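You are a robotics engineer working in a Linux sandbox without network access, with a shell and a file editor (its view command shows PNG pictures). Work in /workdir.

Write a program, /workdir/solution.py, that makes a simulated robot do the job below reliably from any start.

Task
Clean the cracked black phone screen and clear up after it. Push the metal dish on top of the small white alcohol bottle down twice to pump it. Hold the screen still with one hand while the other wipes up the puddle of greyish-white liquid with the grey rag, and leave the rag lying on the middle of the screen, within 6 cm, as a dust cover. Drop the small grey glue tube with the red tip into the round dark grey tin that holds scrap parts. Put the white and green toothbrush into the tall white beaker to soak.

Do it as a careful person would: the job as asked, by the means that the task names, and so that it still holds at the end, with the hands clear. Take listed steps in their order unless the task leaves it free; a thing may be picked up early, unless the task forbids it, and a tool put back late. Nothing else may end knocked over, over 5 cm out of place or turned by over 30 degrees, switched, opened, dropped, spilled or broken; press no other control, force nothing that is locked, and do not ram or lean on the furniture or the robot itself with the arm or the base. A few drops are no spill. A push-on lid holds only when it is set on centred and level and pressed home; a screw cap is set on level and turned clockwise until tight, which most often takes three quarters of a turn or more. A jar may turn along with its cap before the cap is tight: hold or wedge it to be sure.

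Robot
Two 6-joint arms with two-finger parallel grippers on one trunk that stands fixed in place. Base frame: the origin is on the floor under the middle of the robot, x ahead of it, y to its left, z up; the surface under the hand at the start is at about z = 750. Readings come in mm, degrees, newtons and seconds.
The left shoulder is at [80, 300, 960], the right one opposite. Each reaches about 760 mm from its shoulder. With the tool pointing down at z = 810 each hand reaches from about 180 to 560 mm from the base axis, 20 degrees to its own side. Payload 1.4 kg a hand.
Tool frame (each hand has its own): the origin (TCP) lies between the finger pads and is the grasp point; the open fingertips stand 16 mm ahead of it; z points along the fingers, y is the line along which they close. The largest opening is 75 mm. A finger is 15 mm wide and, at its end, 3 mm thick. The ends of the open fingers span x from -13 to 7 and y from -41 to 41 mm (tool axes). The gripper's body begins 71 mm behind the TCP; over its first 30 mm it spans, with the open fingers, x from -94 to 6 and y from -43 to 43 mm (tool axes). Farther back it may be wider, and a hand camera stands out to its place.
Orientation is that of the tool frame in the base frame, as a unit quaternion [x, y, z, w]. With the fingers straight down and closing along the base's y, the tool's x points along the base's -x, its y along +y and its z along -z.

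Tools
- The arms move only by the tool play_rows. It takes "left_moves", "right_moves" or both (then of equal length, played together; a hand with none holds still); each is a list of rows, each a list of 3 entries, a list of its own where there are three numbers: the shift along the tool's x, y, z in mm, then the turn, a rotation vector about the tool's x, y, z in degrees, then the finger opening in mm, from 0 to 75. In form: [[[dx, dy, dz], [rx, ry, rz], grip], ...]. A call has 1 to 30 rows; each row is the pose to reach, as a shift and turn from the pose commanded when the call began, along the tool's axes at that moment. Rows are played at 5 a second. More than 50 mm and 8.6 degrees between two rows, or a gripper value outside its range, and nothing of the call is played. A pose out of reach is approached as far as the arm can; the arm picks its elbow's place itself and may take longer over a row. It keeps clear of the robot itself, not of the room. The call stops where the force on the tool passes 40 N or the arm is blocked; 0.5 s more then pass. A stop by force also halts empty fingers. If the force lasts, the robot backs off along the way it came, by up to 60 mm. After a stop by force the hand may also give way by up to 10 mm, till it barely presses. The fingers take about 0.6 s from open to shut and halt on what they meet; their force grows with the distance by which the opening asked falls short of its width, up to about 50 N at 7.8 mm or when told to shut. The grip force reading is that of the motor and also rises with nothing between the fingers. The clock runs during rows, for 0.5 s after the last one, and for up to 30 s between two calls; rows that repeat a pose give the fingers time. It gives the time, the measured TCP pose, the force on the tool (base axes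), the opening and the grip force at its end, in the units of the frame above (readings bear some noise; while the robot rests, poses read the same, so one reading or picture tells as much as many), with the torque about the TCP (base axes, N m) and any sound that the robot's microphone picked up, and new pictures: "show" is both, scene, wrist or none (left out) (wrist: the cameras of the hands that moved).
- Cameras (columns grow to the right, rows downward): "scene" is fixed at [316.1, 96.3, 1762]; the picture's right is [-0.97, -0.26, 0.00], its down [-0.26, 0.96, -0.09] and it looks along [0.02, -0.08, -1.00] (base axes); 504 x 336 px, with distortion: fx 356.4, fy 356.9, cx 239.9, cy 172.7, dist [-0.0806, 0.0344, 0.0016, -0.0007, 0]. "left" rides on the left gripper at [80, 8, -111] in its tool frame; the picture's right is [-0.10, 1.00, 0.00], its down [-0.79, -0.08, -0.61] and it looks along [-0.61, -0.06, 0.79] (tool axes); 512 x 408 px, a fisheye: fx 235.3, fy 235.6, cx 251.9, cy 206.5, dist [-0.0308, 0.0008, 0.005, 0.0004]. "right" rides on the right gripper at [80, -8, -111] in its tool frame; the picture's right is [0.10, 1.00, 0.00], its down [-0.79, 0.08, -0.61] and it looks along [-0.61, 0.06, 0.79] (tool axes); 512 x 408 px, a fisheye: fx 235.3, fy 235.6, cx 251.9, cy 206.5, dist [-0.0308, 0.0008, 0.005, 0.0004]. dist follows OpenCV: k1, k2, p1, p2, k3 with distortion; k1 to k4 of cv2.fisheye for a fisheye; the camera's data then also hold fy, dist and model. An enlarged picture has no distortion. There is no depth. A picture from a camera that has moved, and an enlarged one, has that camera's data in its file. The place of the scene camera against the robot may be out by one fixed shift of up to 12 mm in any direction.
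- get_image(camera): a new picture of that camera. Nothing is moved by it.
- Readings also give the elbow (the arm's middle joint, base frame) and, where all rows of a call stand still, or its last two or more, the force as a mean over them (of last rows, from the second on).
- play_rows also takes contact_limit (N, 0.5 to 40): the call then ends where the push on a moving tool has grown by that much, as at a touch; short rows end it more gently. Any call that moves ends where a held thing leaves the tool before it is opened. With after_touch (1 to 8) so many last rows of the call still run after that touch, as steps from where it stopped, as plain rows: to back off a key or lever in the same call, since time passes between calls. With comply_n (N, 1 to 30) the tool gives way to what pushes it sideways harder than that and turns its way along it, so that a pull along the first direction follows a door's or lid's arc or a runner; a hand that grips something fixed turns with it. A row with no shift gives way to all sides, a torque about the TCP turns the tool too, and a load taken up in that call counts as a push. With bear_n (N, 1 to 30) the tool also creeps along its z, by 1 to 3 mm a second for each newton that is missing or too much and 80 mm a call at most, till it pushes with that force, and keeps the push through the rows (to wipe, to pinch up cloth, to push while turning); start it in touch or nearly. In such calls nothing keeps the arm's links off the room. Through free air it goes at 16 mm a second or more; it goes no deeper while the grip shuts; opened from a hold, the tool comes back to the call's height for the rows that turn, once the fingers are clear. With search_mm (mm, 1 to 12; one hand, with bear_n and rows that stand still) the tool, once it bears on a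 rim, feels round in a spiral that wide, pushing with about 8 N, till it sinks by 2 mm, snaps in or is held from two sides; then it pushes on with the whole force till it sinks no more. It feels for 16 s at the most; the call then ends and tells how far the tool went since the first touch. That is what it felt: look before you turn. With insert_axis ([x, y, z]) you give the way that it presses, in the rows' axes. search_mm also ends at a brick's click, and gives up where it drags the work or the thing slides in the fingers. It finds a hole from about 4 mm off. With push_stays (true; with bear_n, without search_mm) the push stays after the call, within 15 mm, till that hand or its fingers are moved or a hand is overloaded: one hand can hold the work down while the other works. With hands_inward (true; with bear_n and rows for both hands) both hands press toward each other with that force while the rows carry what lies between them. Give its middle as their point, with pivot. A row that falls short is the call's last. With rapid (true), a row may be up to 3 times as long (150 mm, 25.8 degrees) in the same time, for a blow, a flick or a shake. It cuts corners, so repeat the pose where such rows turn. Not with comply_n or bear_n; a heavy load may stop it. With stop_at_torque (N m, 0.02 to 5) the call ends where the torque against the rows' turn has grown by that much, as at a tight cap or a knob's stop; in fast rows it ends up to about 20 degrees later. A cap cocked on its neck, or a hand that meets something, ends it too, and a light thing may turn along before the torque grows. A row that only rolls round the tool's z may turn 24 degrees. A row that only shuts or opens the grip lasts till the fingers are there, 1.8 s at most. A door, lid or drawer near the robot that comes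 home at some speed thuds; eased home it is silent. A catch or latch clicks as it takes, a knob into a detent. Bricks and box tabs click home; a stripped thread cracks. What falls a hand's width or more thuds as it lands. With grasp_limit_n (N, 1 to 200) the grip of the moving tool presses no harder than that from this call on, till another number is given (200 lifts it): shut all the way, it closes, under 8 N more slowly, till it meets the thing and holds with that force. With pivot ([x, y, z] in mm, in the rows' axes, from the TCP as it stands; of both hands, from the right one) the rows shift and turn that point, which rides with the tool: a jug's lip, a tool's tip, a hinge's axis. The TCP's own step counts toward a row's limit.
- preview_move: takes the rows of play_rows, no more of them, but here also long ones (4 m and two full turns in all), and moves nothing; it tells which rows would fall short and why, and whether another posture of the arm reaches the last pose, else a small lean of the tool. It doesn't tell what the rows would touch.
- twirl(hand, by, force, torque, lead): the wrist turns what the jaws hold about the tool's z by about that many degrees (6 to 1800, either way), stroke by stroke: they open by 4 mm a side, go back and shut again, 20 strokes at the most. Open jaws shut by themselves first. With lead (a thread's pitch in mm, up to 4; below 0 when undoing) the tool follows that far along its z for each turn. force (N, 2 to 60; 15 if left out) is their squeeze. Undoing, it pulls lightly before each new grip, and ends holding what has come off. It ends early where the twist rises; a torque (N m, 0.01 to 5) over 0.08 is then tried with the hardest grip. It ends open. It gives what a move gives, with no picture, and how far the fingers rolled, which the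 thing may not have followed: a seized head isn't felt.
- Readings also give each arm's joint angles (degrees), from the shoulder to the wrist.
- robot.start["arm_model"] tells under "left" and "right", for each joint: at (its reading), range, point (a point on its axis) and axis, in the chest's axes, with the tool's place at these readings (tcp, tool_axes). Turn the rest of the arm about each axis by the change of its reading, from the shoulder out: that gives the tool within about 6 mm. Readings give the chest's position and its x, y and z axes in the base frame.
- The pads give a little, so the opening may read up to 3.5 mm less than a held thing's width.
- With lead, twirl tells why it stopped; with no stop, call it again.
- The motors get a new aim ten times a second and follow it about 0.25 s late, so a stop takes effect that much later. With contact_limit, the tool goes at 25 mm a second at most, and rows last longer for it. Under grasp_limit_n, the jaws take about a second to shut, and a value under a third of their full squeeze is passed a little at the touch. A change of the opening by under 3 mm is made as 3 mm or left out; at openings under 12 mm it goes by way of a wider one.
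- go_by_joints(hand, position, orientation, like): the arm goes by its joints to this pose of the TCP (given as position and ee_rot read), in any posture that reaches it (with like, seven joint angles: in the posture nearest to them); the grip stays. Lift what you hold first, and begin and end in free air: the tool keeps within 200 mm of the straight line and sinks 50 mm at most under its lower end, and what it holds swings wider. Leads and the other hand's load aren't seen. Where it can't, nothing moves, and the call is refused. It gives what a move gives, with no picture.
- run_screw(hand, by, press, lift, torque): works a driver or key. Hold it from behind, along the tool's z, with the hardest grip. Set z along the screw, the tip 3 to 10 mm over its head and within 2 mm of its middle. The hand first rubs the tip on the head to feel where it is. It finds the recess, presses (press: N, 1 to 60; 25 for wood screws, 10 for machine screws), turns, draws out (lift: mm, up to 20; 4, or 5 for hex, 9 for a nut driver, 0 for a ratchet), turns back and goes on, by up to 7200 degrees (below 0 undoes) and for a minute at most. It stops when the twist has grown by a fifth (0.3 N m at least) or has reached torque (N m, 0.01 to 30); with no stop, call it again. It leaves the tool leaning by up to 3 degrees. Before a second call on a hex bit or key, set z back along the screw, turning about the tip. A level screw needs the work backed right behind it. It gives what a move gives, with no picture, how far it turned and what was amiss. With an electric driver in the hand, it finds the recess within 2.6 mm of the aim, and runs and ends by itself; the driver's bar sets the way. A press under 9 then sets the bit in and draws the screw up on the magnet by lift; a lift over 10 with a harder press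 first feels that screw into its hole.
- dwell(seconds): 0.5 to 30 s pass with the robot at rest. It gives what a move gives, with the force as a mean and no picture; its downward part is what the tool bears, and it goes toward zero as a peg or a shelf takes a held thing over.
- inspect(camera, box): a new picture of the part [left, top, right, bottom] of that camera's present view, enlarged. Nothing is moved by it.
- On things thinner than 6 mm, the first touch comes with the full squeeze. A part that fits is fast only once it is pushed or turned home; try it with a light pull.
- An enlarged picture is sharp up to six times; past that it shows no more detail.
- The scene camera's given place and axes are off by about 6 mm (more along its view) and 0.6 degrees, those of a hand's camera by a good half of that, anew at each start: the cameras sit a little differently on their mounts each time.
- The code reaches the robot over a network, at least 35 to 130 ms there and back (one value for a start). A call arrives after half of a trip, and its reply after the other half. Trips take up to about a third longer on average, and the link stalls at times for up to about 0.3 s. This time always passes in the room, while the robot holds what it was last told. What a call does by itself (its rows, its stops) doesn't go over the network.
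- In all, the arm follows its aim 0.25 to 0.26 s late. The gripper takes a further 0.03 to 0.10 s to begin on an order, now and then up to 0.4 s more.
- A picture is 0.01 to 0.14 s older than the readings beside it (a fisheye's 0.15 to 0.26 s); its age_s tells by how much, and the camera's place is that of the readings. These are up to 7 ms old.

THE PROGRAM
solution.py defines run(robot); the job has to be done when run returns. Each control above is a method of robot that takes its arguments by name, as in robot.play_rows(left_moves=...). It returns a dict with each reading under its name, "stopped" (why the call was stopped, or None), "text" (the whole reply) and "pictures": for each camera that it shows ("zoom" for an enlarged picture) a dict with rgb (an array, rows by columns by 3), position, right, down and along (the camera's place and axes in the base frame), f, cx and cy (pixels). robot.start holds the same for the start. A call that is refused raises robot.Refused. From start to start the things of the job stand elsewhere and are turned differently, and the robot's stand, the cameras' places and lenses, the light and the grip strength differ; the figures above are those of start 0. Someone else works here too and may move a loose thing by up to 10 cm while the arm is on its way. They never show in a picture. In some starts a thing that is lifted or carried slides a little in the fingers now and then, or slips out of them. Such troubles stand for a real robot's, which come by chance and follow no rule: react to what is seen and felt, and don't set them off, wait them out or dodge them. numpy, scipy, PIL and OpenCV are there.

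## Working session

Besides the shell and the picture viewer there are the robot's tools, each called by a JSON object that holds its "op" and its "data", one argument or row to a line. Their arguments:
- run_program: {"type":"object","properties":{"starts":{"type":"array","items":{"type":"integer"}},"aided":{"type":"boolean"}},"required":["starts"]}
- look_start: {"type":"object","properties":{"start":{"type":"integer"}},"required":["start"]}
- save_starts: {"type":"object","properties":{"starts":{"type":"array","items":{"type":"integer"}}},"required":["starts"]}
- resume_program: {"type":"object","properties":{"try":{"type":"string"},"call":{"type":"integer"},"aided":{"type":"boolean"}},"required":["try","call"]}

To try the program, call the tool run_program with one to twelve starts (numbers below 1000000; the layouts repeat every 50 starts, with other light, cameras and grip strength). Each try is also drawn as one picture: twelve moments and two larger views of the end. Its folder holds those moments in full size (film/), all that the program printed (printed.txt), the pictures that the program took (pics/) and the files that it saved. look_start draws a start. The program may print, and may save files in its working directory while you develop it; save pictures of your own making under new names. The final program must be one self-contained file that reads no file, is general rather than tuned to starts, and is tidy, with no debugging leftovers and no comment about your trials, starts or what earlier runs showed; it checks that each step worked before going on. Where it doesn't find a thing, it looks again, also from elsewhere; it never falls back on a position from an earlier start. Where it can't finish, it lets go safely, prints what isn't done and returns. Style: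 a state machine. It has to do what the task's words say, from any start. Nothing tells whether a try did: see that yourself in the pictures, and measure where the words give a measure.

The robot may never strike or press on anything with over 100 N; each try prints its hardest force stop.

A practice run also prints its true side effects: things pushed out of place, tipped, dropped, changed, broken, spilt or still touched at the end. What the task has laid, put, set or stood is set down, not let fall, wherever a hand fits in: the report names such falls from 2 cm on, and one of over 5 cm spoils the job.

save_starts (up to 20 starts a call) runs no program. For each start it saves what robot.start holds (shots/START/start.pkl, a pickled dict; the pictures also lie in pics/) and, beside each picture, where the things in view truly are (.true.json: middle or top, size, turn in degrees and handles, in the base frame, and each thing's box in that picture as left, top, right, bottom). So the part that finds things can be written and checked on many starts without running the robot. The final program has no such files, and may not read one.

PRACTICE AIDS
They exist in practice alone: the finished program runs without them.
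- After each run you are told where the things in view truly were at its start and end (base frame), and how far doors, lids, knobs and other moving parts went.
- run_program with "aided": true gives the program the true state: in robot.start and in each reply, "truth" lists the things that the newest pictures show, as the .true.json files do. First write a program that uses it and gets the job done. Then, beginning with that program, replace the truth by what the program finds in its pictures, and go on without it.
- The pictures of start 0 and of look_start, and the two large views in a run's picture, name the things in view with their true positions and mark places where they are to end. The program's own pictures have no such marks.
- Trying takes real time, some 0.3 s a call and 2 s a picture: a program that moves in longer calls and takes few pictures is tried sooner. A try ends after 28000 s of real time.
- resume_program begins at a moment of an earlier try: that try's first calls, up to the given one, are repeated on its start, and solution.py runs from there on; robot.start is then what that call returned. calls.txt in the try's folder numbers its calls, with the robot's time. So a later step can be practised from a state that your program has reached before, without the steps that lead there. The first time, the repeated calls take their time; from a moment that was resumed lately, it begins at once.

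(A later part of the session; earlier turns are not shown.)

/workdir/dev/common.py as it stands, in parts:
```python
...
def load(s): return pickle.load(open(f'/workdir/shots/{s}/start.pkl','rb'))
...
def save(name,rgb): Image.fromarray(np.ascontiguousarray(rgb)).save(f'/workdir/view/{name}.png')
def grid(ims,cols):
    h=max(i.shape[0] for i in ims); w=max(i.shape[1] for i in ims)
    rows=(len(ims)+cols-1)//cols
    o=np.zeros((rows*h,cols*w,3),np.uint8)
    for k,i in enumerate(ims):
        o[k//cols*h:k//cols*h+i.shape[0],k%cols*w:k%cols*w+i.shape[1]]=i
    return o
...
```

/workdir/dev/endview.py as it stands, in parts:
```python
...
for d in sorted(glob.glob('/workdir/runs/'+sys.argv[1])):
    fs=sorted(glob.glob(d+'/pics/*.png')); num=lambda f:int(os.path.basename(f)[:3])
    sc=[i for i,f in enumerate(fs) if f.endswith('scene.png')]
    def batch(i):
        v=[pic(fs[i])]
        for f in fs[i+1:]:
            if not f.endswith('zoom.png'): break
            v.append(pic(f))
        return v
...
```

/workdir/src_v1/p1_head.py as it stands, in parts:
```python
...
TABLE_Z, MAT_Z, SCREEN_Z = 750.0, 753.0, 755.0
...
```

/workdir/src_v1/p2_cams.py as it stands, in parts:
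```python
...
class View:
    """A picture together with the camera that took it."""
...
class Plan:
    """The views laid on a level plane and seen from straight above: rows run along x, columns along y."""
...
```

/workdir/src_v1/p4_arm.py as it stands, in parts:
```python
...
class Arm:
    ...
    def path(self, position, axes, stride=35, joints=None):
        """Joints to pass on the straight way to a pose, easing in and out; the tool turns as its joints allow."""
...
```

View /workdir/runs/032_start46/film.png

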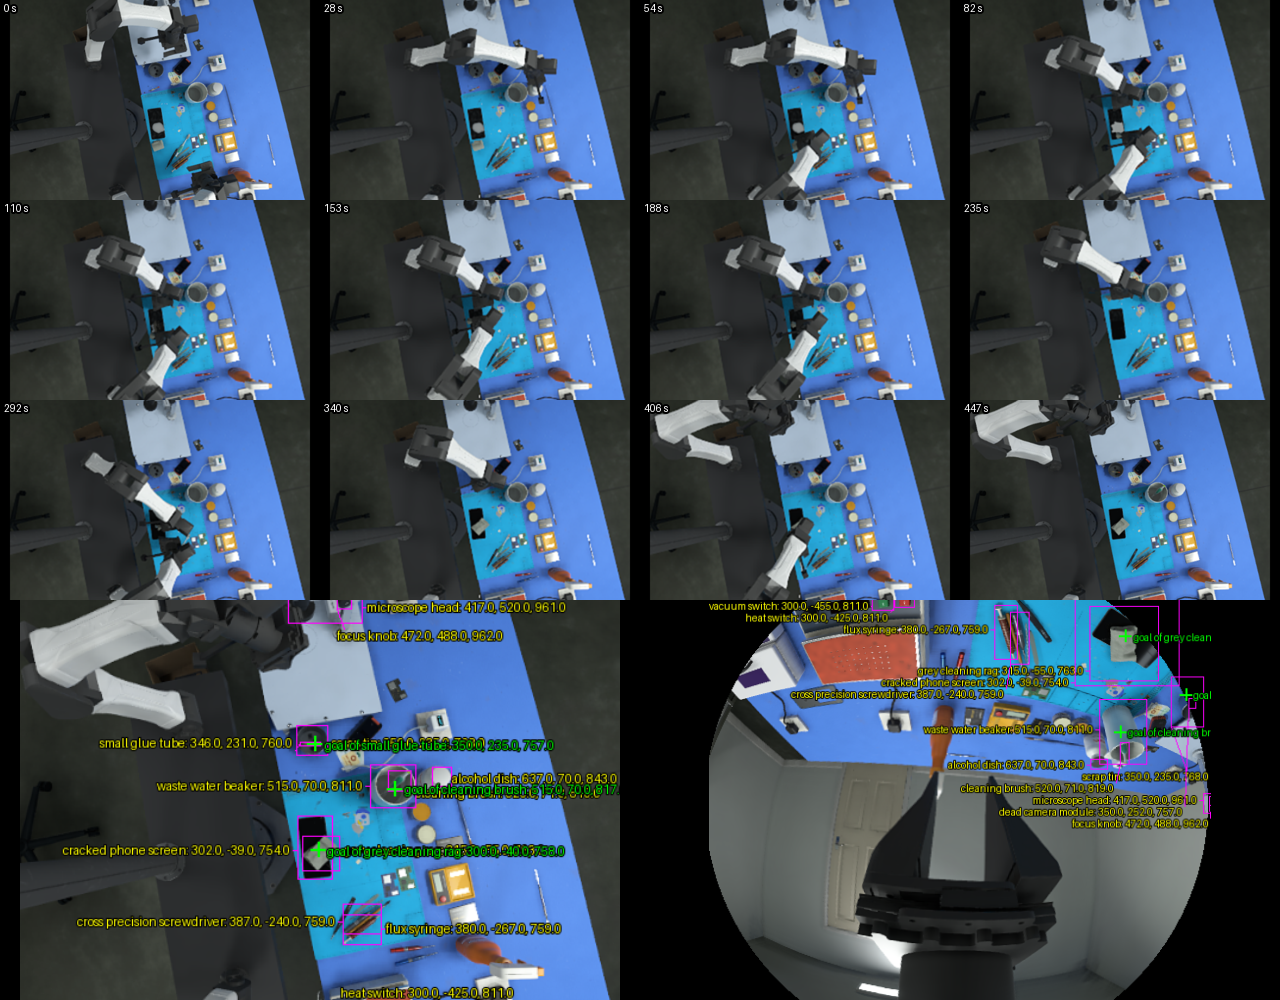

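```bash
cd /workdir; cat src/p5_job.py
```

```text
# --------------------------------------------------------------------------------------- the bench

class Bench:
    """What is known of the bench, and the ways to look at it and to move over it."""

    SHAPES = {"beaker": (BEAKER_RADIUS + 1, BEAKER_TOP), "dish": (BOTTLE_RADIUS, DISH_TOP),
              "tin": (TIN_RADIUS + 1, TABLE_Z + TIN_HEIGHT), "rag": (36, MAT_Z + 32)}

    def __init__(self, robot):
        self.link = Link(robot)
        self.left, self.right = Arm(self.link, "left"), Arm(self.link, "right")
        self.things, self.charts, self.camera_lift = {}, None, 0.0
        self.front = BENCH[0, 0]  # the x of the bench's front edge
        self.puddle = np.zeros((0, 2))  # in the screen's frame
        self.aimed, self.shunned = None, []  # the pose last closed in on, and those at which a hand was hindered

    # -- seeing

    def scene_view(self, picture):
        view = View(picture)
        view.position[2] += self.camera_lift
        return view

    def clear_views(self):
        """With the hands out of its way, the scene camera's picture and enlarged ones that cover the work area."""
        for arm in (self.left, self.right):
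            self.park(arm)
        whole = self.scene_view(self.link.call("get_image", camera="scene")["pictures"]["scene"])
        size = np.array(whole.rgb.shape[1::-1])
        tile = np.round(size / 3)
        pixels = whole.project(box_points(np.arange(*WORK_AREA[:, 0], 15), np.arange(*WORK_AREA[:, 1], 15), [TABLE_Z]))
        low, high = np.maximum(pixels.min(0) - 4, 0), np.minimum(pixels.max(0) + 4, size)
        counts = np.maximum(np.ceil((high - low - 8) / (tile - 8)), 1).astype(int)
        views = [whole]
        for corner in itertools.product(*map(np.linspace, low, high - tile, counts)):
            corner = np.clip(np.round(corner), 0, size - tile)
            if np.all((pixels > corner + 6) & (pixels < corner + tile - 6), 1).sum() > 12:
                box = [int(value) for value in (*corner, *(corner + tile))]
                views.append(self.scene_view(self.link.call("inspect", camera="scene", box=box)["pictures"]["zoom"]))
        return views

    def outline(self, name):
        """Corners of a convex body round a tall thing."""
        radius, top = self.SHAPES[name]
        return np.concatenate([circle(at_height(self.things[name].place, z), radius + 2) for z in (TABLE_Z, top)])

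    def spot(self, name, views, area):
        """Looks for a thing in these views, leaving out what may pass for it, and notes where it is."""
        lookalikes = {"rag": ("beaker", "dish"), "tin": ("beaker",), "dish": ("beaker",)}.get(name, ())
        hidden = [self.outline(other) for other in lookalikes if other in self.things]
        found = self.spot_rag(views, area, hidden) if name == "rag" else FINDERS[name](views, area, hidden)
        trace("spot", name, found)
        if found:
            self.things[name] = found
        return found

    def spot_rag(self, views, area, hidden):
        """The robot's grey foot and the puddle look much like the rag. The foot lies beyond the bench's edge; the
        puddle counts only if the rag lay on it or shows nowhere else."""
        find = partial(find_rag, views, np.array([np.maximum(area[0], [self.front - 5, -np.inf]), area[1]]))
        if not len(self.puddle):
            return find(hidden)
        puddle = np.array([self.things["screen"].point(*place) for place in self.puddle])
        on_it = area is BENCH or "rag" in self.things and apart(puddle, self.things["rag"].place).min() < 10
        return find(hidden + [puddle]) or (find(hidden) if on_it else None)

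    def sight(self, name, views):
        """Looks for a thing where it was, and then farther round."""
        place = self.things[name].place
        return (self.spot(name, views, around(place, SIZES[name] + 25))
                or self.spot(name, views, around(place, SIZES[name] + 125)))

    def search(self, name):
        """Looks for a thing all over the bench: with the scene camera, then with the hands' cameras."""
        views = self.clear_views()
        if name != "beaker":
            self.spot("beaker", views, BENCH)
        if self.spot(name, views, BENCH):
            return True
        for arm in (self.left, self.right):
            for x, y, tilt in ((400, 230, 10), (400, 60, 10), (560, 130, 45)):
                self.travel(arm, np.array([x, y * arm.side, 950.0]), attitude(arm.bearing([x, y * arm.side, 0]), tilt))
                if self.spot(name, [arm.look(self.charts)], BENCH):
                    self.things[name].sure = False
                    return True
            self.park(arm)
        return False

    def locate(self, name, anew=False):
        if (anew or name not in self.things) and not self.search(name):
            raise Trouble(f"the {name} is nowhere to be seen")
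        return self.things[name]

    def make_charts(self):
        """Finds the things with the scene camera, whose height the screen's known length corrects."""
        first, views = self.link.robot.start, self.clear_views()
        if self.spot("screen", views, BENCH):
            height = views[0].position[2] - SCREEN_Z
            lift = height / screen_scale(views, self.things["screen"]) - height
            self.camera_lift += lift
            for view in views:
                view.position[2] += lift
        self.front = Plan(views, BENCH, MAT_Z, 1.25).front()
        for name in FINDERS:
            if self.spot(name, views, BENCH) and name == "screen":
                self.puddle = wet_spots([views], self.things["screen"])
        tall = [self.outline(name) for name in self.SHAPES if name in self.things]
        self.charts = [Chart(views, 2.5, 8, 7, tall), Chart(views, 1.25, 10, 13, tall)]
        now, self.link.readings = self.link.readings, first
        for arm in (self.left, self.right):
            arm.learn(self.charts, arm.view(first["pictures"][arm.name]))
        self.link.readings = now

    # -- moving

    def obstacles(self, but=None):
        return [(self.things[name].place, *shape) for name, shape in self.SHAPES.items()
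                if name in self.things and name != but]

    def raised(self, arm, position, axes, level):
        """A pose within reach at that level, as nearly over this one as can be."""
        bearing = arm.bearing(position)
        for back, tilt in sorted(itertools.product(range(0, 130, 20), (0, 12, 24, 36)), key=sum):
            pose = at_height(position - back * heading(bearing), level), turn(-tilt * heading(bearing + 90)) @ axes
            if arm.reaches(*pose):
                return pose
        return position, axes

    def travel(self, arm, position, axes):
        """Goes to a pose by a way that is high enough for the hand and its load to clear what stands on the bench."""
        points, routes = np.r_[hand_points(max(arm.opening(), arm.grip)), arm.load], []
        start, goal = arm.pose(), (position, axes)
        for level in min(start[0][2], position[2]) + np.arange(0, 260, 25):
            ends = [self.raised(arm, *end, level) if level > end[0][2] + 5 else end for end in (start, goal)]
            way = [arm.pose(joints) for joints in arm.path(*ends[1], 45, arm.solve(*ends[0]))]
            swept = np.concatenate([place + points @ facing.T for place, facing in ends + way])
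            routes.append((min(clearance(swept, self.obstacles()), swept[:, 2].min() - MAT_Z - 10), ends))
            if routes[-1][0] > 25:
                break
        gap, ends = max(routes, key=lambda route: route[0])
        trace("travel", arm.name, position, "levels", len(routes), "gap", gap)
        if gap < 10:
            raise Trouble(f"the {arm.name} hand has no clear way")
        for stop in [end for end in ends if end is not start and end is not goal] + [goal]:
            arm.move(*stop)

    def park(self, arm):
        place = np.array([300.0, 325.0 * arm.side, 1080.0])
        if np.linalg.norm(arm.pose()[0] - place) > 30:
            self.travel(arm, place, attitude(0, 35))

    def best(self, arm, thing, options, lift):
        """Of (merit, reach) pairs, the best reach that the arm can take up, also from that much higher, or None.

        A nearly straight elbow counts against a reach, because the arm settles badly there; so does being
        like one that was hindered before."""
        chosen, highest = None, -np.inf
        for merit, reach in sorted(options, key=lambda option: -option[0]):
            if merit < highest:
                break
            position, axes = reach.pose(thing)
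            if arm.reaches(position, axes) and arm.reaches(*reach.pose(thing, lift)):
                merit -= 0.6 * max(56 - arm.aim(position, axes)[2], 0)
                merit -= 15 * sum(apart(position, place) < 30 and np.linalg.norm(turn_of(axes @ facing.T)) < 12
                                  for place, facing in self.shunned)
                if merit > highest:
                    chosen, highest = reach, merit
        trace("best", highest, chosen and (chosen.offset, chosen.opening, arm.aim(*chosen.pose(thing))))
        return chosen

    def close_in(self, arm, name, plan, high, low, beside=None):
        """Brings the hand low over a thing, finding it anew on the way down; gives the reach that plan chose.

        If the thing, or the one beside it, has been moved, the way is planned again."""
        names, missed = [name] + [beside] * (beside in self.things), 0
        for _ in range(5):
            planned = {each: self.locate(each) for each in names}
            reach = plan(planned[name])
            if reach is None:
                raise Trouble(f"the {arm.name} hand has no room at the {name}")
            self.aimed = reach.pose(planned[name])
            arm.grip = arm.grip if len(arm.load) else reach.opening
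            self.travel(arm, *reach.pose(planned[name], high))
            for lift in (high, low):
                if lift == low:
                    arm.move(*reach.pose(self.things[name], low), stride=20)
                view = arm.look(self.charts)
                seen = [self.sight(each, [view]) for each in names][0]
                if not all(self.things[each].stays(planned[each], reach.aligned) for each in names):
                    break
                if not seen and not planned[name].sure:
                    raise Trouble(f"the {name} does not show from close by")
                if not seen and missed < 1 + (lift == high):
                    missed += 1
                    self.locate(name, anew=lift == high)
                    break
            else:
                return reach
        raise Trouble(f"the {arm.name} hand could not close in on the {name}")

    def put_back(self, arm):
        position, axes, opening = arm.taken_at
        self.travel(arm, position + 45 * UP, axes)
        with suppress(Trouble):
            arm.move(position + 2 * UP, axes, stride=10)
        arm.release(opening)
        arm.rise(45)

    # -- planning

    def plan_pump(self, arm, dish):
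        """The dish lies far out behind the beaker: the hand comes in on a slant, with its flat side down, and
        presses a little off the middle if that gives it more room."""
        bearing, rolls, options = arm.bearing(dish.place), (-120, -110, -100, -90, -75, 75, 90, 105), []
        for swing, tilt, roll, aside in itertools.product(range(-35, 26, 5), range(25, 76, 5), rolls, (0, 8)):
            axes = attitude(bearing + swing * arm.side, tilt, 0, roll * arm.side)
            reach = Reach(aside * heading(bearing + 120 * arm.side), DISH_TOP - DISH_STROKE, axes)
            gap = clearance(reach.points(dish), self.obstacles("dish"))
            if gap > 5:
                awkward = 0.2 * tilt + 0.1 * abs(swing) + 0.05 * abs(abs(roll) - 90) + 0.4 * aside
                options.append((min(gap, 22) - awkward, reach))
        return self.best(arm, dish, options, 75)

    def plan_hold(self, arm, screen):
        """Shut fingers on the arm's own end of the screen, with the hand leaning away from the one that wipes."""
        options = []
        for tilt, spin in itertools.product((0, 10, 20, 30), (0, -15, 15)):
            axes = attitude(spin - 90, tilt, -28 * arm.side)
            options.append((-tilt - abs(spin), Reach(64 * arm.side * heading(0), SCREEN_Z, axes, 0, True)))
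        return self.best(arm, screen, options, 70)

    def plan_wipe(self, arm, screen):
        """The wiping hand leans away from the one that holds, and tilts forward if the far lane is hard to reach."""
        corner = np.array([-18 * arm.side, -26, 0])
        options = [(-0.4 * tilt, Reach(corner, SCREEN_Z, attitude(-90, tilt, -12 * arm.side), 0, True))
                   for tilt in (0, 6, 12, 18)]
        reach = self.best(arm, screen, options, 30)
        if reach is None:
            raise Trouble(f"the {arm.name} hand cannot reach over the screen")
        return reach.axes

    def plan_rag(self, arm, rag):
        """The fingers close across the folded rag's shorter side."""
        options = []
        for spin, tilt in itertools.product(range(0, 360, 15), (0, 8, 16)):
            reach = Reach(0 * UP, MAT_Z + 8, attitude(rag.yaw + spin, tilt), 62)
            gap = clearance(reach.points(rag), self.obstacles("rag"))
            if gap > 5:
                merit = 10 * np.cos(np.radians(2 * spin)) + 7 * heading(rag.yaw + spin)[0] - 0.5 * tilt
                options.append((merit, reach))
        return self.best(arm, rag, options, 75)

    def plan_tube(self, tube):
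        """Right beside the tin the fingers open less or lean, and their slanting backs may graze it.

        At the bench's edge the hand leans so that the outer finger closes above that edge."""
        options, at_edge = [], tube.place[0] < self.front + 30
        grips = itertools.product((-24, -19, -14, -8, -2), (0, 180), (-10, 0, 10, 20, 30), (30, 22, 15), (-10, 0, 10))
        for along, flip, tilt, opening, lean in grips:
            reach = pinch(along, TABLE_Z, flip, tilt, opening, lean)
            gap = clearance(reach.points(tube), self.obstacles())
            if gap > -6:
                wanted = np.clip(-16 * at_edge * heading(tube.yaw + flip + 90)[0], -10, 10)
                awkward = 0.15 * abs(tilt) + 0.03 * (along + 8) ** 2 + 0.04 * (30 - opening) ** 2
                options.append((min(gap, 14) + min(gap, 2) - awkward - 0.55 * abs(lean - wanted), reach))
        return self.best(self.left, tube, options, 75)

    def plan_tin(self, tin):
        """The held tube lies level in the middle of the tin, just over the parts in it."""
        arm, options = self.left, []
        for spin in range(0, 360, 15):
            axes = turn(spin * UP) @ arm.taken_at[1]
            middle = axes @ (arm.load.mean(0) - FINGER_TIP * UP)
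            reach = Reach(-0.75 * middle, TABLE_Z + 21 - middle[2], axes, 18)
            gap = clearance(reach.points(tin), self.obstacles("tin"))
            if gap > 5:
                facing = -axes[:, 0] @ heading(arm.bearing(tin.place))
< truncated lines 278-326 >
...      """The held brush stands steeply on its head in the beaker, leaning away from the hand."""
        arm, options = self.right, []
        tail, head = arm.load[:4].mean(0), arm.load[4:].mean(0)
        wall = beaker.place, BEAKER_RADIUS - 1, BEAKER_TOP
        for swing, tilt in itertools.product(range(-30, 31, 10), range(40, 76, 4)):
            axes = attitude(arm.bearing(beaker.place) + swing, tilt)
            steepness = np.degrees(np.arcsin((axes @ (tail - head))[2] / (2 * BRUSH_HALF)))
            tips = axes @ (FINGER_TIP * UP - head)
            reach = Reach(0.6 * tips, BEAKER_FLOOR + 3 + tips[2], axes, 32)
            gap = clearance(reach.points(beaker), self.obstacles("beaker"), [wall])
            if gap > 3:
                options.append((min(gap, 16) - 0.6 * abs(steepness - 78) - 0.1 * abs(swing), reach))
        return self.best(arm, beaker, options, 135)


# ----------------------------------------------------------------------------------------- the job

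class Job(Bench):
    """The state machine: each state is a method that does one step, checks it and names the next state.

    The job falls into parts, listed by their first states. After trouble the hands are freed and the part
    begins again."""

    TRIES = 4
    PARTS = {"survey": "look over the bench", "pump": "pump the alcohol bottle twice",
             "clean_screen": "wipe up the puddle", "change_hands": "polish the end of the screen that was held",
             "cover_screen": "leave the rag on the middle of the screen",
             "take_tube": "drop the glue tube into the tin", "take_brush": "put the toothbrush into the beaker",
             "review": "clear the hands and check the bench"}
    HANDLED = {"pump": "dish", "clean_screen": "rag", "change_hands": "rag", "cover_screen": "rag",
               "take_tube": "tube", "take_brush": "brush"}

    def __init__(self, robot):
        super().__init__(robot)
        self.part, self.trouble, self.tries = None, None, Counter()
        self.done, self.undone = set(), {}
        self.strokes = 0
        self.wiper, self.holder, self.wiping_axes = None, None, None
        self.wiping_rounds, self.wiped, self.polished_by = 0, False, set()
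        self.room, self.brush_reach, self.brush_turns = None, None, 0

    def work(self):
        state = "choose"
        while state != "end":
            trace("STATE", state)
            try:
                state = getattr(self, state)()
            except Exception as trouble:
                trace("TROUBLE", trouble if isinstance(trouble, Trouble) else traceback.format_exc())
                state, self.trouble = "recover", trouble
        for part, reason in self.undone.items():
            print(f"Not done: {self.PARTS[part]} ({reason}).")
        if not self.undone:
            print("The job is done.")

    def choose(self):
        """Begins the first part that is neither done nor given up."""
        for part in self.PARTS:
            if part not in self.done and part not in self.undone:
                if self.tries[part] < self.TRIES and "survey" not in self.undone:
                    self.part = part
                    self.tries[part] += 1
                    return part
                self.undone[part] = self.trouble
        return "end"

    def tick_off(self):
        self.done.add(self.part)
        return "choose"

    def recover(self):
        for arm, step in itertools.product((self.right, self.left), (self.let_go, self.park)):
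            with suppress(Exception):
                step(arm)
        self.things.pop(self.HANDLED.get(self.part), None)
        if isinstance(self.trouble, Hindered) and self.aimed:
            self.shunned.append(self.aimed)
        return "choose"

    def let_go(self, arm):
        """Lifts a hand off the work and sets down what it still holds."""
        if arm.opening() < 1.5:
            arm.load = NOTHING
        if arm.tips()[2] < BEAKER_TOP + 30:
            with suppress(Trouble):
                arm.rise(45)
        if len(arm.load):
            self.put_back(arm)

    def survey(self):
        self.make_charts()
        self.locate("beaker")
        return "tick_off"

    # -- the pump

    def pump(self):
        arm = self.left if self.plan_pump(self.left, self.locate("dish")) else self.right
        reach = self.close_in(arm, "dish", partial(self.plan_pump, arm), 75, 44, beside="beaker")
        dish = self.things["dish"]
        while self.strokes < 2:
            arm.move(*reach.pose(dish, DISH_STROKE + 8), stride=12)
            arm.play(arm.path(*reach.pose(dish), 5), push=-6 * UP)
            depth = DISH_TOP - arm.tips()[2]
            if depth < DISH_STROKE + 1:
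                with suppress(Trouble):  # a stop here only tells that the dish is home
                    arm.play(arm.path(*reach.pose(dish), 5), push=-7.5 * UP)
                depth = max(depth, DISH_TOP - arm.tips()[2])
            trace("depth", depth, apart(arm.tips(), dish.place))
            if not 2 < depth < DISH_STROKE + 13 or apart(arm.tips(), dish.place) > DISH_RADIUS:
                raise Trouble("the fingers did not press the dish home")
            self.strokes += 1
            arm.rise(45)
        return "tick_off"

    # -- the screen

    def clean_screen(self):
        self.wiper, self.holder = self.right, self.left
        return "take_rag"

    def change_hands(self):
        """The left hand polishes the end that it held, while the right one holds the other end."""
        self.wiper, self.holder = self.left, self.right
        return "take_rag"

    def cover_screen(self):
        """The rag is taken up once more only if the wiping has not left it in its place."""
        return "tick_off" if self.rag_on_screen(self.clear_views()) else "clean_screen"

    def take_rag(self):
        arm = self.wiper
        self.wiping_axes = self.plan_wipe(arm, self.locate("screen"))
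        reach = self.close_in(arm, "rag", partial(self.plan_rag, arm), 75, 38)
        arm.move(*reach.pose(self.things.pop("rag")), stride=10, within=4)
        position, axes = arm.pose()
        arm.grasp(position + box_points([-32, 32], [-22, 22], [-8, 24]) @ axes.T, 200, 30)
        self.travel(arm, *self.over_screen(125, 0, 60))
        return "hold_screen"

    def hold_screen(self):
        arm = self.holder
        reach = self.close_in(arm, "screen", partial(self.plan_hold, arm), 70, 25)
        screen = self.things["screen"]
        arm.move(*reach.pose(screen, 5), stride=8)
        arm.play(arm.path(*reach.pose(screen), 2), push=-8 * UP)
        arm.look(self.charts)
        self.check_hold()
        self.travel(self.wiper, *self.over_screen(110, 0, 60))
        return "choose_rub"

    def check_hold(self):
        tips = self.holder.tips()
        on_it = np.all(np.abs(self.things["screen"].local(tips)) < SCREEN_HALF - 4) and abs(tips[2] - SCREEN_Z) < 7
        if not on_it or self.holder.read("wrist_force")[2] < 3:
            raise Trouble(f"the {self.holder.name} hand does not hold the screen down")

    def over_screen(self, out, across, height):
        """The wiping hand's pose over the screen, so far out from its middle toward that hand's own end."""
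        reach = Reach(np.array([out * self.wiper.side, across, 0]), SCREEN_Z + height, self.wiping_axes, 0, True)
        return reach.pose(self.things["screen"])

    def scrub(self, first, last, across):
        """Rubs twice to and fro along one lane of the screen."""
        arm = self.wiper
        self.check_hold()
        arm.move(*self.over_screen(first, across, 28))
        arm.move(*self.over_screen(first, across, 8), stride=10)
        arm.bear(2, [arm.joints()] * 4)
        height = arm.tips()[2] - SCREEN_Z
        shares = (1 - np.cos(np.pi * np.arange(1, 29) / 7)) / 2
        arm.bear(2, [arm.aim(*self.over_screen(first + (last - first) * share, across, height)) for share in shares])
        arm.rise(32)
        arm.check_load()

    def choose_rub(self):
        if len(self.puddle):
            return "wipe"
        if self.wiper not in self.polished_by:
            return "polish"
        return "lay_rag" if self.wiped else "check_dry"

    def wipe(self):
        """Scrubs in lanes wherever liquid shows.

        The rag is set down at the wetter end, since it trails in a stroke and pushes the last drops ahead of it."""
        wet = self.puddle * [self.wiper.side, 1]
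        low, high = np.percentile(wet, [1, 99], axis=0)
        ends = np.clip(high[0] + 8, 25, 66), np.clip(low[0] - 10, -22, 20)
        far, near = np.clip([low[1], high[1]], -23, 23)
        for across in np.linspace(far, near, int((near - far) / 17) + 2):
            self.scrub(*(ends if np.median(wet[:, 0]) > 10 else ends[::-1]), across)
        self.puddle = self.puddle[:0]
        self.wiping_rounds += 1
        return "choose_rub"

    def polish(self):
        """Rubs the last film and the smudges off the wiping hand's half of the screen.

        The strokes aim beyond the screen's end and a little nearer, since the soft wrist gives way in them."""
        for across in np.linspace(31, -21, 4):
            self.scrub(-18, 106, across)
        self.polished_by.add(self.wiper)
        return "choose_rub"

    def check_dry(self):
        """With the rag drawn aside, both hands' cameras tell whether another round of wiping is needed."""
        self.wiper.move(*self.over_screen(110, 0, 60))
        views = [arm.look(self.charts) for arm in (self.left, self.right)]
        self.right.hide_in(views[0])
        self.left.hide_in(views[1])
        wet = wet_spots([[view] for view in views], self.things["screen"])
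        wet = wet[wet[:, 0] * self.wiper.side > -35]
        trace("wet left", len(wet))
        if len(wet) < 8:
            self.wiped = True
        elif self.wiping_rounds < self.TRIES:
            self.puddle = wet
        else:
            self.wiped, self.undone[self.part] = True, "some liquid still shows on the screen"
        return "choose_rub"

    def lay_rag(self):
        """The rag may flop open as it is let go, so it is set down a little away from the bench's edge."""
        arm = self.wiper
        arm.move(*self.over_screen(0, -6, 35))
        arm.move(*self.over_screen(0, -6, 7), stride=10)
        arm.release(45)
        arm.rise(70)
        self.park(arm)
        self.holder.rise(55)
        if not self.rag_on_screen(self.clear_views()):
            raise Trouble("the rag does not lie on the middle of the screen")
        return "tick_off"

    def rag_on_screen(self, views):
        middle = self.locate("screen").place
        rag = self.spot("rag", views, around(middle, 110))
        return rag is not None and apart(rag.place, middle) < 42

    # -- the tube

    def take_tube(self):
        arm = self.left
        self.locate("tin")
        if self.tries[self.part] > 1 and self.tube_in_tin(self.clear_views()):
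            return "tick_off"
        reach = self.close_in(arm, "tube", self.plan_tube, 75, 30, beside="tin")
        tube = self.things["tube"]
        arm.move(*reach.pose(tube, 12), stride=10, within=2.5)
        arm.move(*reach.pose(tube, -2), stride=6)
        arm.grasp(tube.corners(28, 4, [TABLE_Z, TABLE_Z + 7.5]), 15, 7.5)
        return "drop_tube"

    def drop_tube(self):
        arm = self.left
        reach = self.close_in(arm, "tin", self.plan_tin, 75, 32)
        tin = self.things["tin"]
        arm.move(*reach.pose(tin, 24), stride=10, within=3)
        arm.move(*reach.pose(tin), stride=8)
        arm.check_load()
        arm.release(reach.opening)
        arm.rise(75)
        if not self.tube_in_tin([arm.look(self.charts)]) and not self.tube_in_tin(self.clear_views()):
            raise Trouble("the tube does not show in the tin")
        return "tick_off"

    def tube_in_tin(self, views):
        tin = self.sight("tin", views) or self.things["tin"]
        return colour_within(views, tin, TIN_RADIUS, "red") > 8

    # -- the brush

    def take_brush(self):
        views = self.clear_views()
        if self.brush_in_beaker(views):
            return "tick_off"
        self.spot("brush", views, BENCH)
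        self.room = Room(views, self.locate("brush"), self.things.get("screen"))
        self.brush_turns = 0
        return "grip_brush"

    def grip_brush(self):
        arm = self.right
        self.brush_reach = reach = self.close_in(arm, "brush", partial(self.plan_brush, room=self.room), 75, 30)
        brush = self.things["brush"]
        arm.move(*reach.pose(brush, 16), stride=10, within=2)
        arm.move(*reach.pose(brush), stride=6)
        arm.grasp(brush.corners(BRUSH_HALF, 8, [MAT_Z + 1, MAT_Z + 13]), 30, 19)
        head_first = min(reach.axes[0, 0], reach.axes[0, 2]) > 0.1
        return "soak_brush" if head_first else "turn_brush"

    def turn_brush(self):
        """Lays the brush down again so that it can be taken head first."""
        arm, reach = self.right, self.brush_reach
        self.brush_turns += 1
        if self.brush_turns > 2:
            raise Trouble("the brush cannot be taken head first")
        laid = self.plan_turn(self.things["brush"], reach, self.room)
        self.travel(arm, *reach.pose(laid, 45))
        arm.look(self.charts)
        arm.move(*reach.pose(laid, 15), stride=10, within=3)
        arm.move(*reach.pose(laid), stride=6)
        arm.check_load()
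        arm.release(reach.opening)
        arm.rise(45)
        self.things["brush"] = laid
        return "grip_brush"

    def soak_brush(self):
        arm = self.right
        reach = self.close_in(arm, "beaker", self.plan_soak, 135, 125)
        beaker = self.things["beaker"]
        arm.move(*reach.pose(beaker, 60), stride=12, within=6)
        arm.move(*reach.pose(beaker, 15), stride=10)
        arm.move(*reach.pose(beaker), stride=6)
        arm.check_load()
        arm.release(reach.opening)
        position, axes = arm.pose()
        arm.move(position - 30 * axes[:, 2] + 30 * UP, stride=12)
        if not self.brush_in_beaker(self.clear_views()):
            raise Trouble("the brush does not show in the beaker")
        return "tick_off"

    def brush_in_beaker(self, views):
        beaker = self.sight("beaker", views) or self.things["beaker"]
        return colour_within(views, beaker, BEAKER_RADIUS, "green") > 40

    # -- the end

    def review(self):
        """With the hands clear, looks whether all that was done still holds; what does not is done again."""
        views = self.clear_views()
        checks = {"cover_screen": self.rag_on_screen, "take_tube": self.tube_in_tin, "take_brush": self.brush_in_beaker}
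        spoilt = {part for part in self.done & set(checks)
                  if not checks[part](views) and self.spot(self.HANDLED[part], views, BENCH)}
        if spoilt:
            self.done -= spoilt
            raise Trouble("a thing has not stayed where it was put")
        return "tick_off"


def run(robot):
    Job(robot).work()
```

```bash
cd /workdir/dev; cat lib.py; cat > scrap.py <<'EOF'
from lib import *
import lib,sys
lib.trace=lambda *a:None
def pic(f):
    d=json.load(open(f[:-4]+'.json')); d['rgb']=np.array(Image.open(f).convert('RGB')); return View(d)
ims=[]
for d in sorted(glob.glob('/workdir/runs/'+sys.argv[1])):
    fs=sorted(glob.glob(d+'/pics/*.png')); num=lambda f:int(os.path.basename(f)[:3])
    sc=[i for i,f in enumerate(fs) if f.endswith('scene.png')]
    def batch(i):
        v=[pic(fs[i])]
        for f in fs[i+1:]:
            if not f.endswith('zoom.png'): break
            v.append(pic(f))
        return v
    for i in sc[1:]:
        im=Plan(batch(i),np.array([[240,-200.],[500,260]]),MAT_Z,0.9).rgb
        im=np.uint8(np.ascontiguousarray(im[:,::-1][::-1]))
        cv2.putText(im,os.path.basename(fs[i])[:3],(2,14),0,.5,(255,255,0),1); ims.append(im)
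save('g1',grid(ims,3))
EOF
python3 scrap.py 032_start46; cat ../runs/032_start46/calls.txt | cut -c1-150 | sed -n '100,180p'
```

```text
from common import *
import glob
TR=[]
def trace(*a): TR.append(a)
for f in sorted(glob.glob('/workdir/src/p*.py')): exec(compile(open(f).read(),f,'exec'))
np.set_printoptions(suppress=True,linewidth=220,precision=1)
def fmt(a): return ' '.join(('%.2f'%x if isinstance(x,(float,np.floating)) else str(x)) for x in a)
100 217.9 s play_rows
101 217.9 s get_image
102 220.3 s play_rows
103 220.3 s get_image
104 223.1 s play_rows
105 226.1 s play_rows
106 228.3 s play_rows
107 234.9 s play_rows
108 235.6 s play_rows
109 240.8 s play_rows
110 240.9 s get_image
111 243.7 s play_rows
112 243.7 s get_image
113 246.1 s play_rows
114 248.1 s play_rows
115 248.1 s get_image
116 249.8 s play_rows
117 252.8 s play_rows
118 254.6 s play_rows
119 255.9 s play_rows
120 262.1 s play_rows
121 263.7 s play_rows
122 264.9 s play_rows
123 266.6 s play_rows
124 268.0 s play_rows
125 274.2 s play_rows
126 275.8 s play_rows
127 276.9 s play_rows
128 278.7 s play_rows
129 280.1 s play_rows
130 286.3 s play_rows
131 287.9 s play_rows
132 289.1 s play_rows
133 290.9 s play_rows
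134 292.3 s play_rows
135 298.5 s play_rows
136 300.1 s play_rows
137 301.4 s play_rows
138 303.4 s play_rows
139 305.0 s play_rows
140 307.1 s play_rows
141 313.6 s play_rows
142 314.9 s play_rows
143 316.9 s play_rows
144 321.9 s play_rows
145 321.9 s get_image
146 322.0 s inspect
147 322.1 s inspect
148 322.1 s inspect
149 322.2 s inspect
150 322.2 s inspect
151 322.3 s inspect
152 322.4 s get_image
153 322.5 s inspect
154 322.5 s inspect
155 322.6 s inspect
156 322.6 s inspect
157 322.7 s inspect
158 322.7 s inspect
159 328.2 s play_rows
160 328.3 s get_image
161 330.7 s play_rows
162 330.8 s get_image
163 332.8 s play_rows
164 334.5 s play_rows
165 337.7 s play_rows
166 339.9 s play_rows
167 341.3 s play_rows
168 345.2 s play_rows
169 345.3 s get_image
170 347.8 s play_rows
171 347.9 s get_image
172 349.8 s play_rows
173 351.7 s play_rows
174 353.3 s play_rows
175 355.5 s play_rows
176 355.5 s get_image
177 359.4 s play_rows
178 359.5 s get_image
179 359.5 s inspect
180 359.6 s inspect
```

View /workdir/view/g1.png

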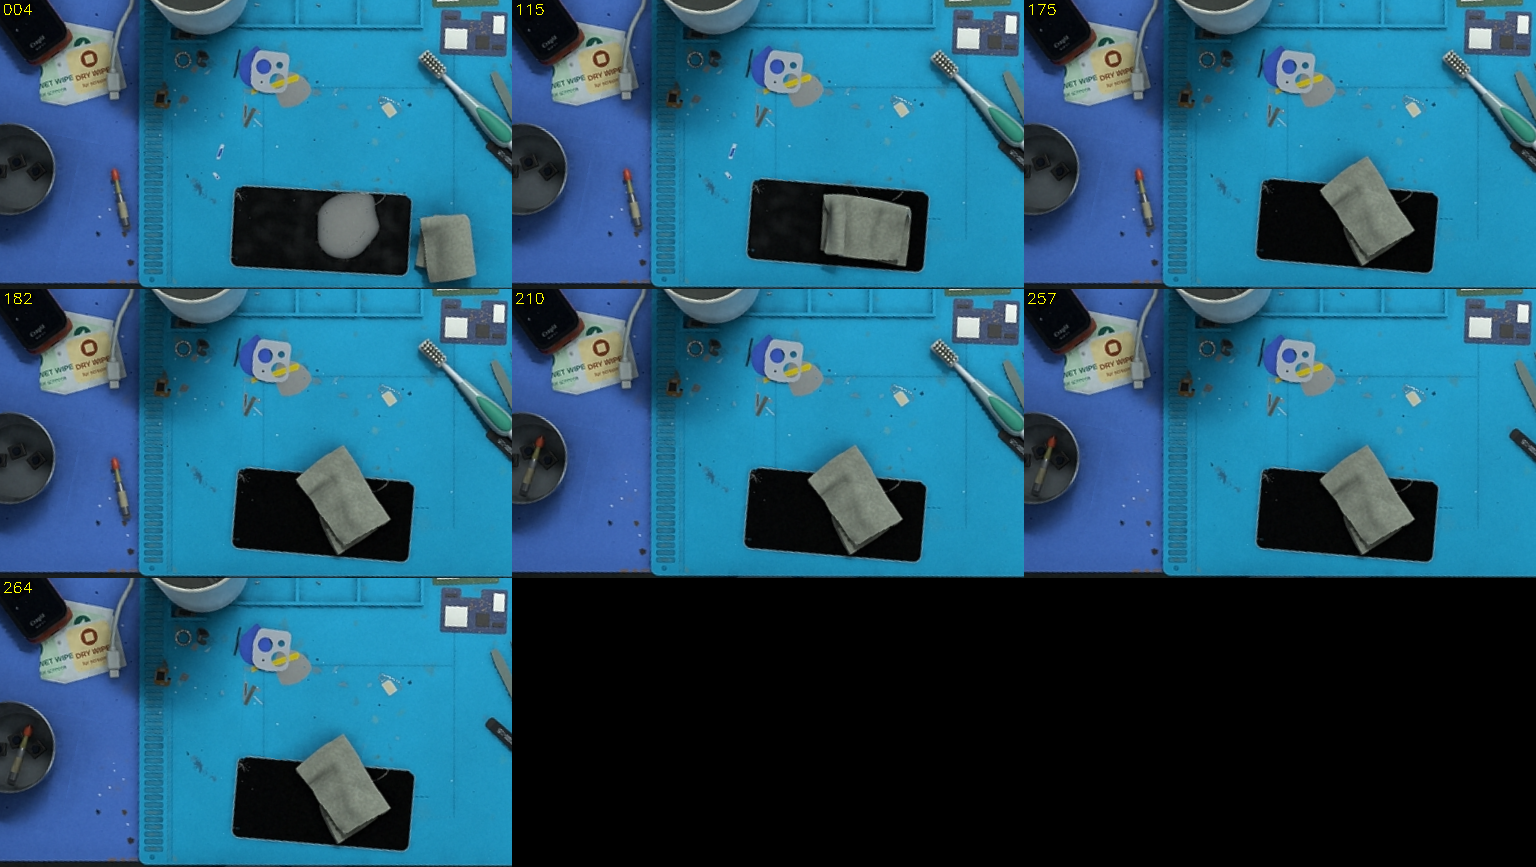

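```bash
cd /workdir; ls shots | wc -l; ls shots/46 shots/46/pics 2>/dev/null; python3 - <<'EOF'
import json,glob
f=glob.glob('/workdir/shots/46/pics/*scene*.true.json')
print(f)
if f:
    d=json.load(open(f[0]))
    print(type(d))
    for t in (d if isinstance(d,list) else d.get('things',d)): print(t)
EOF
```

```text
30
[]
```

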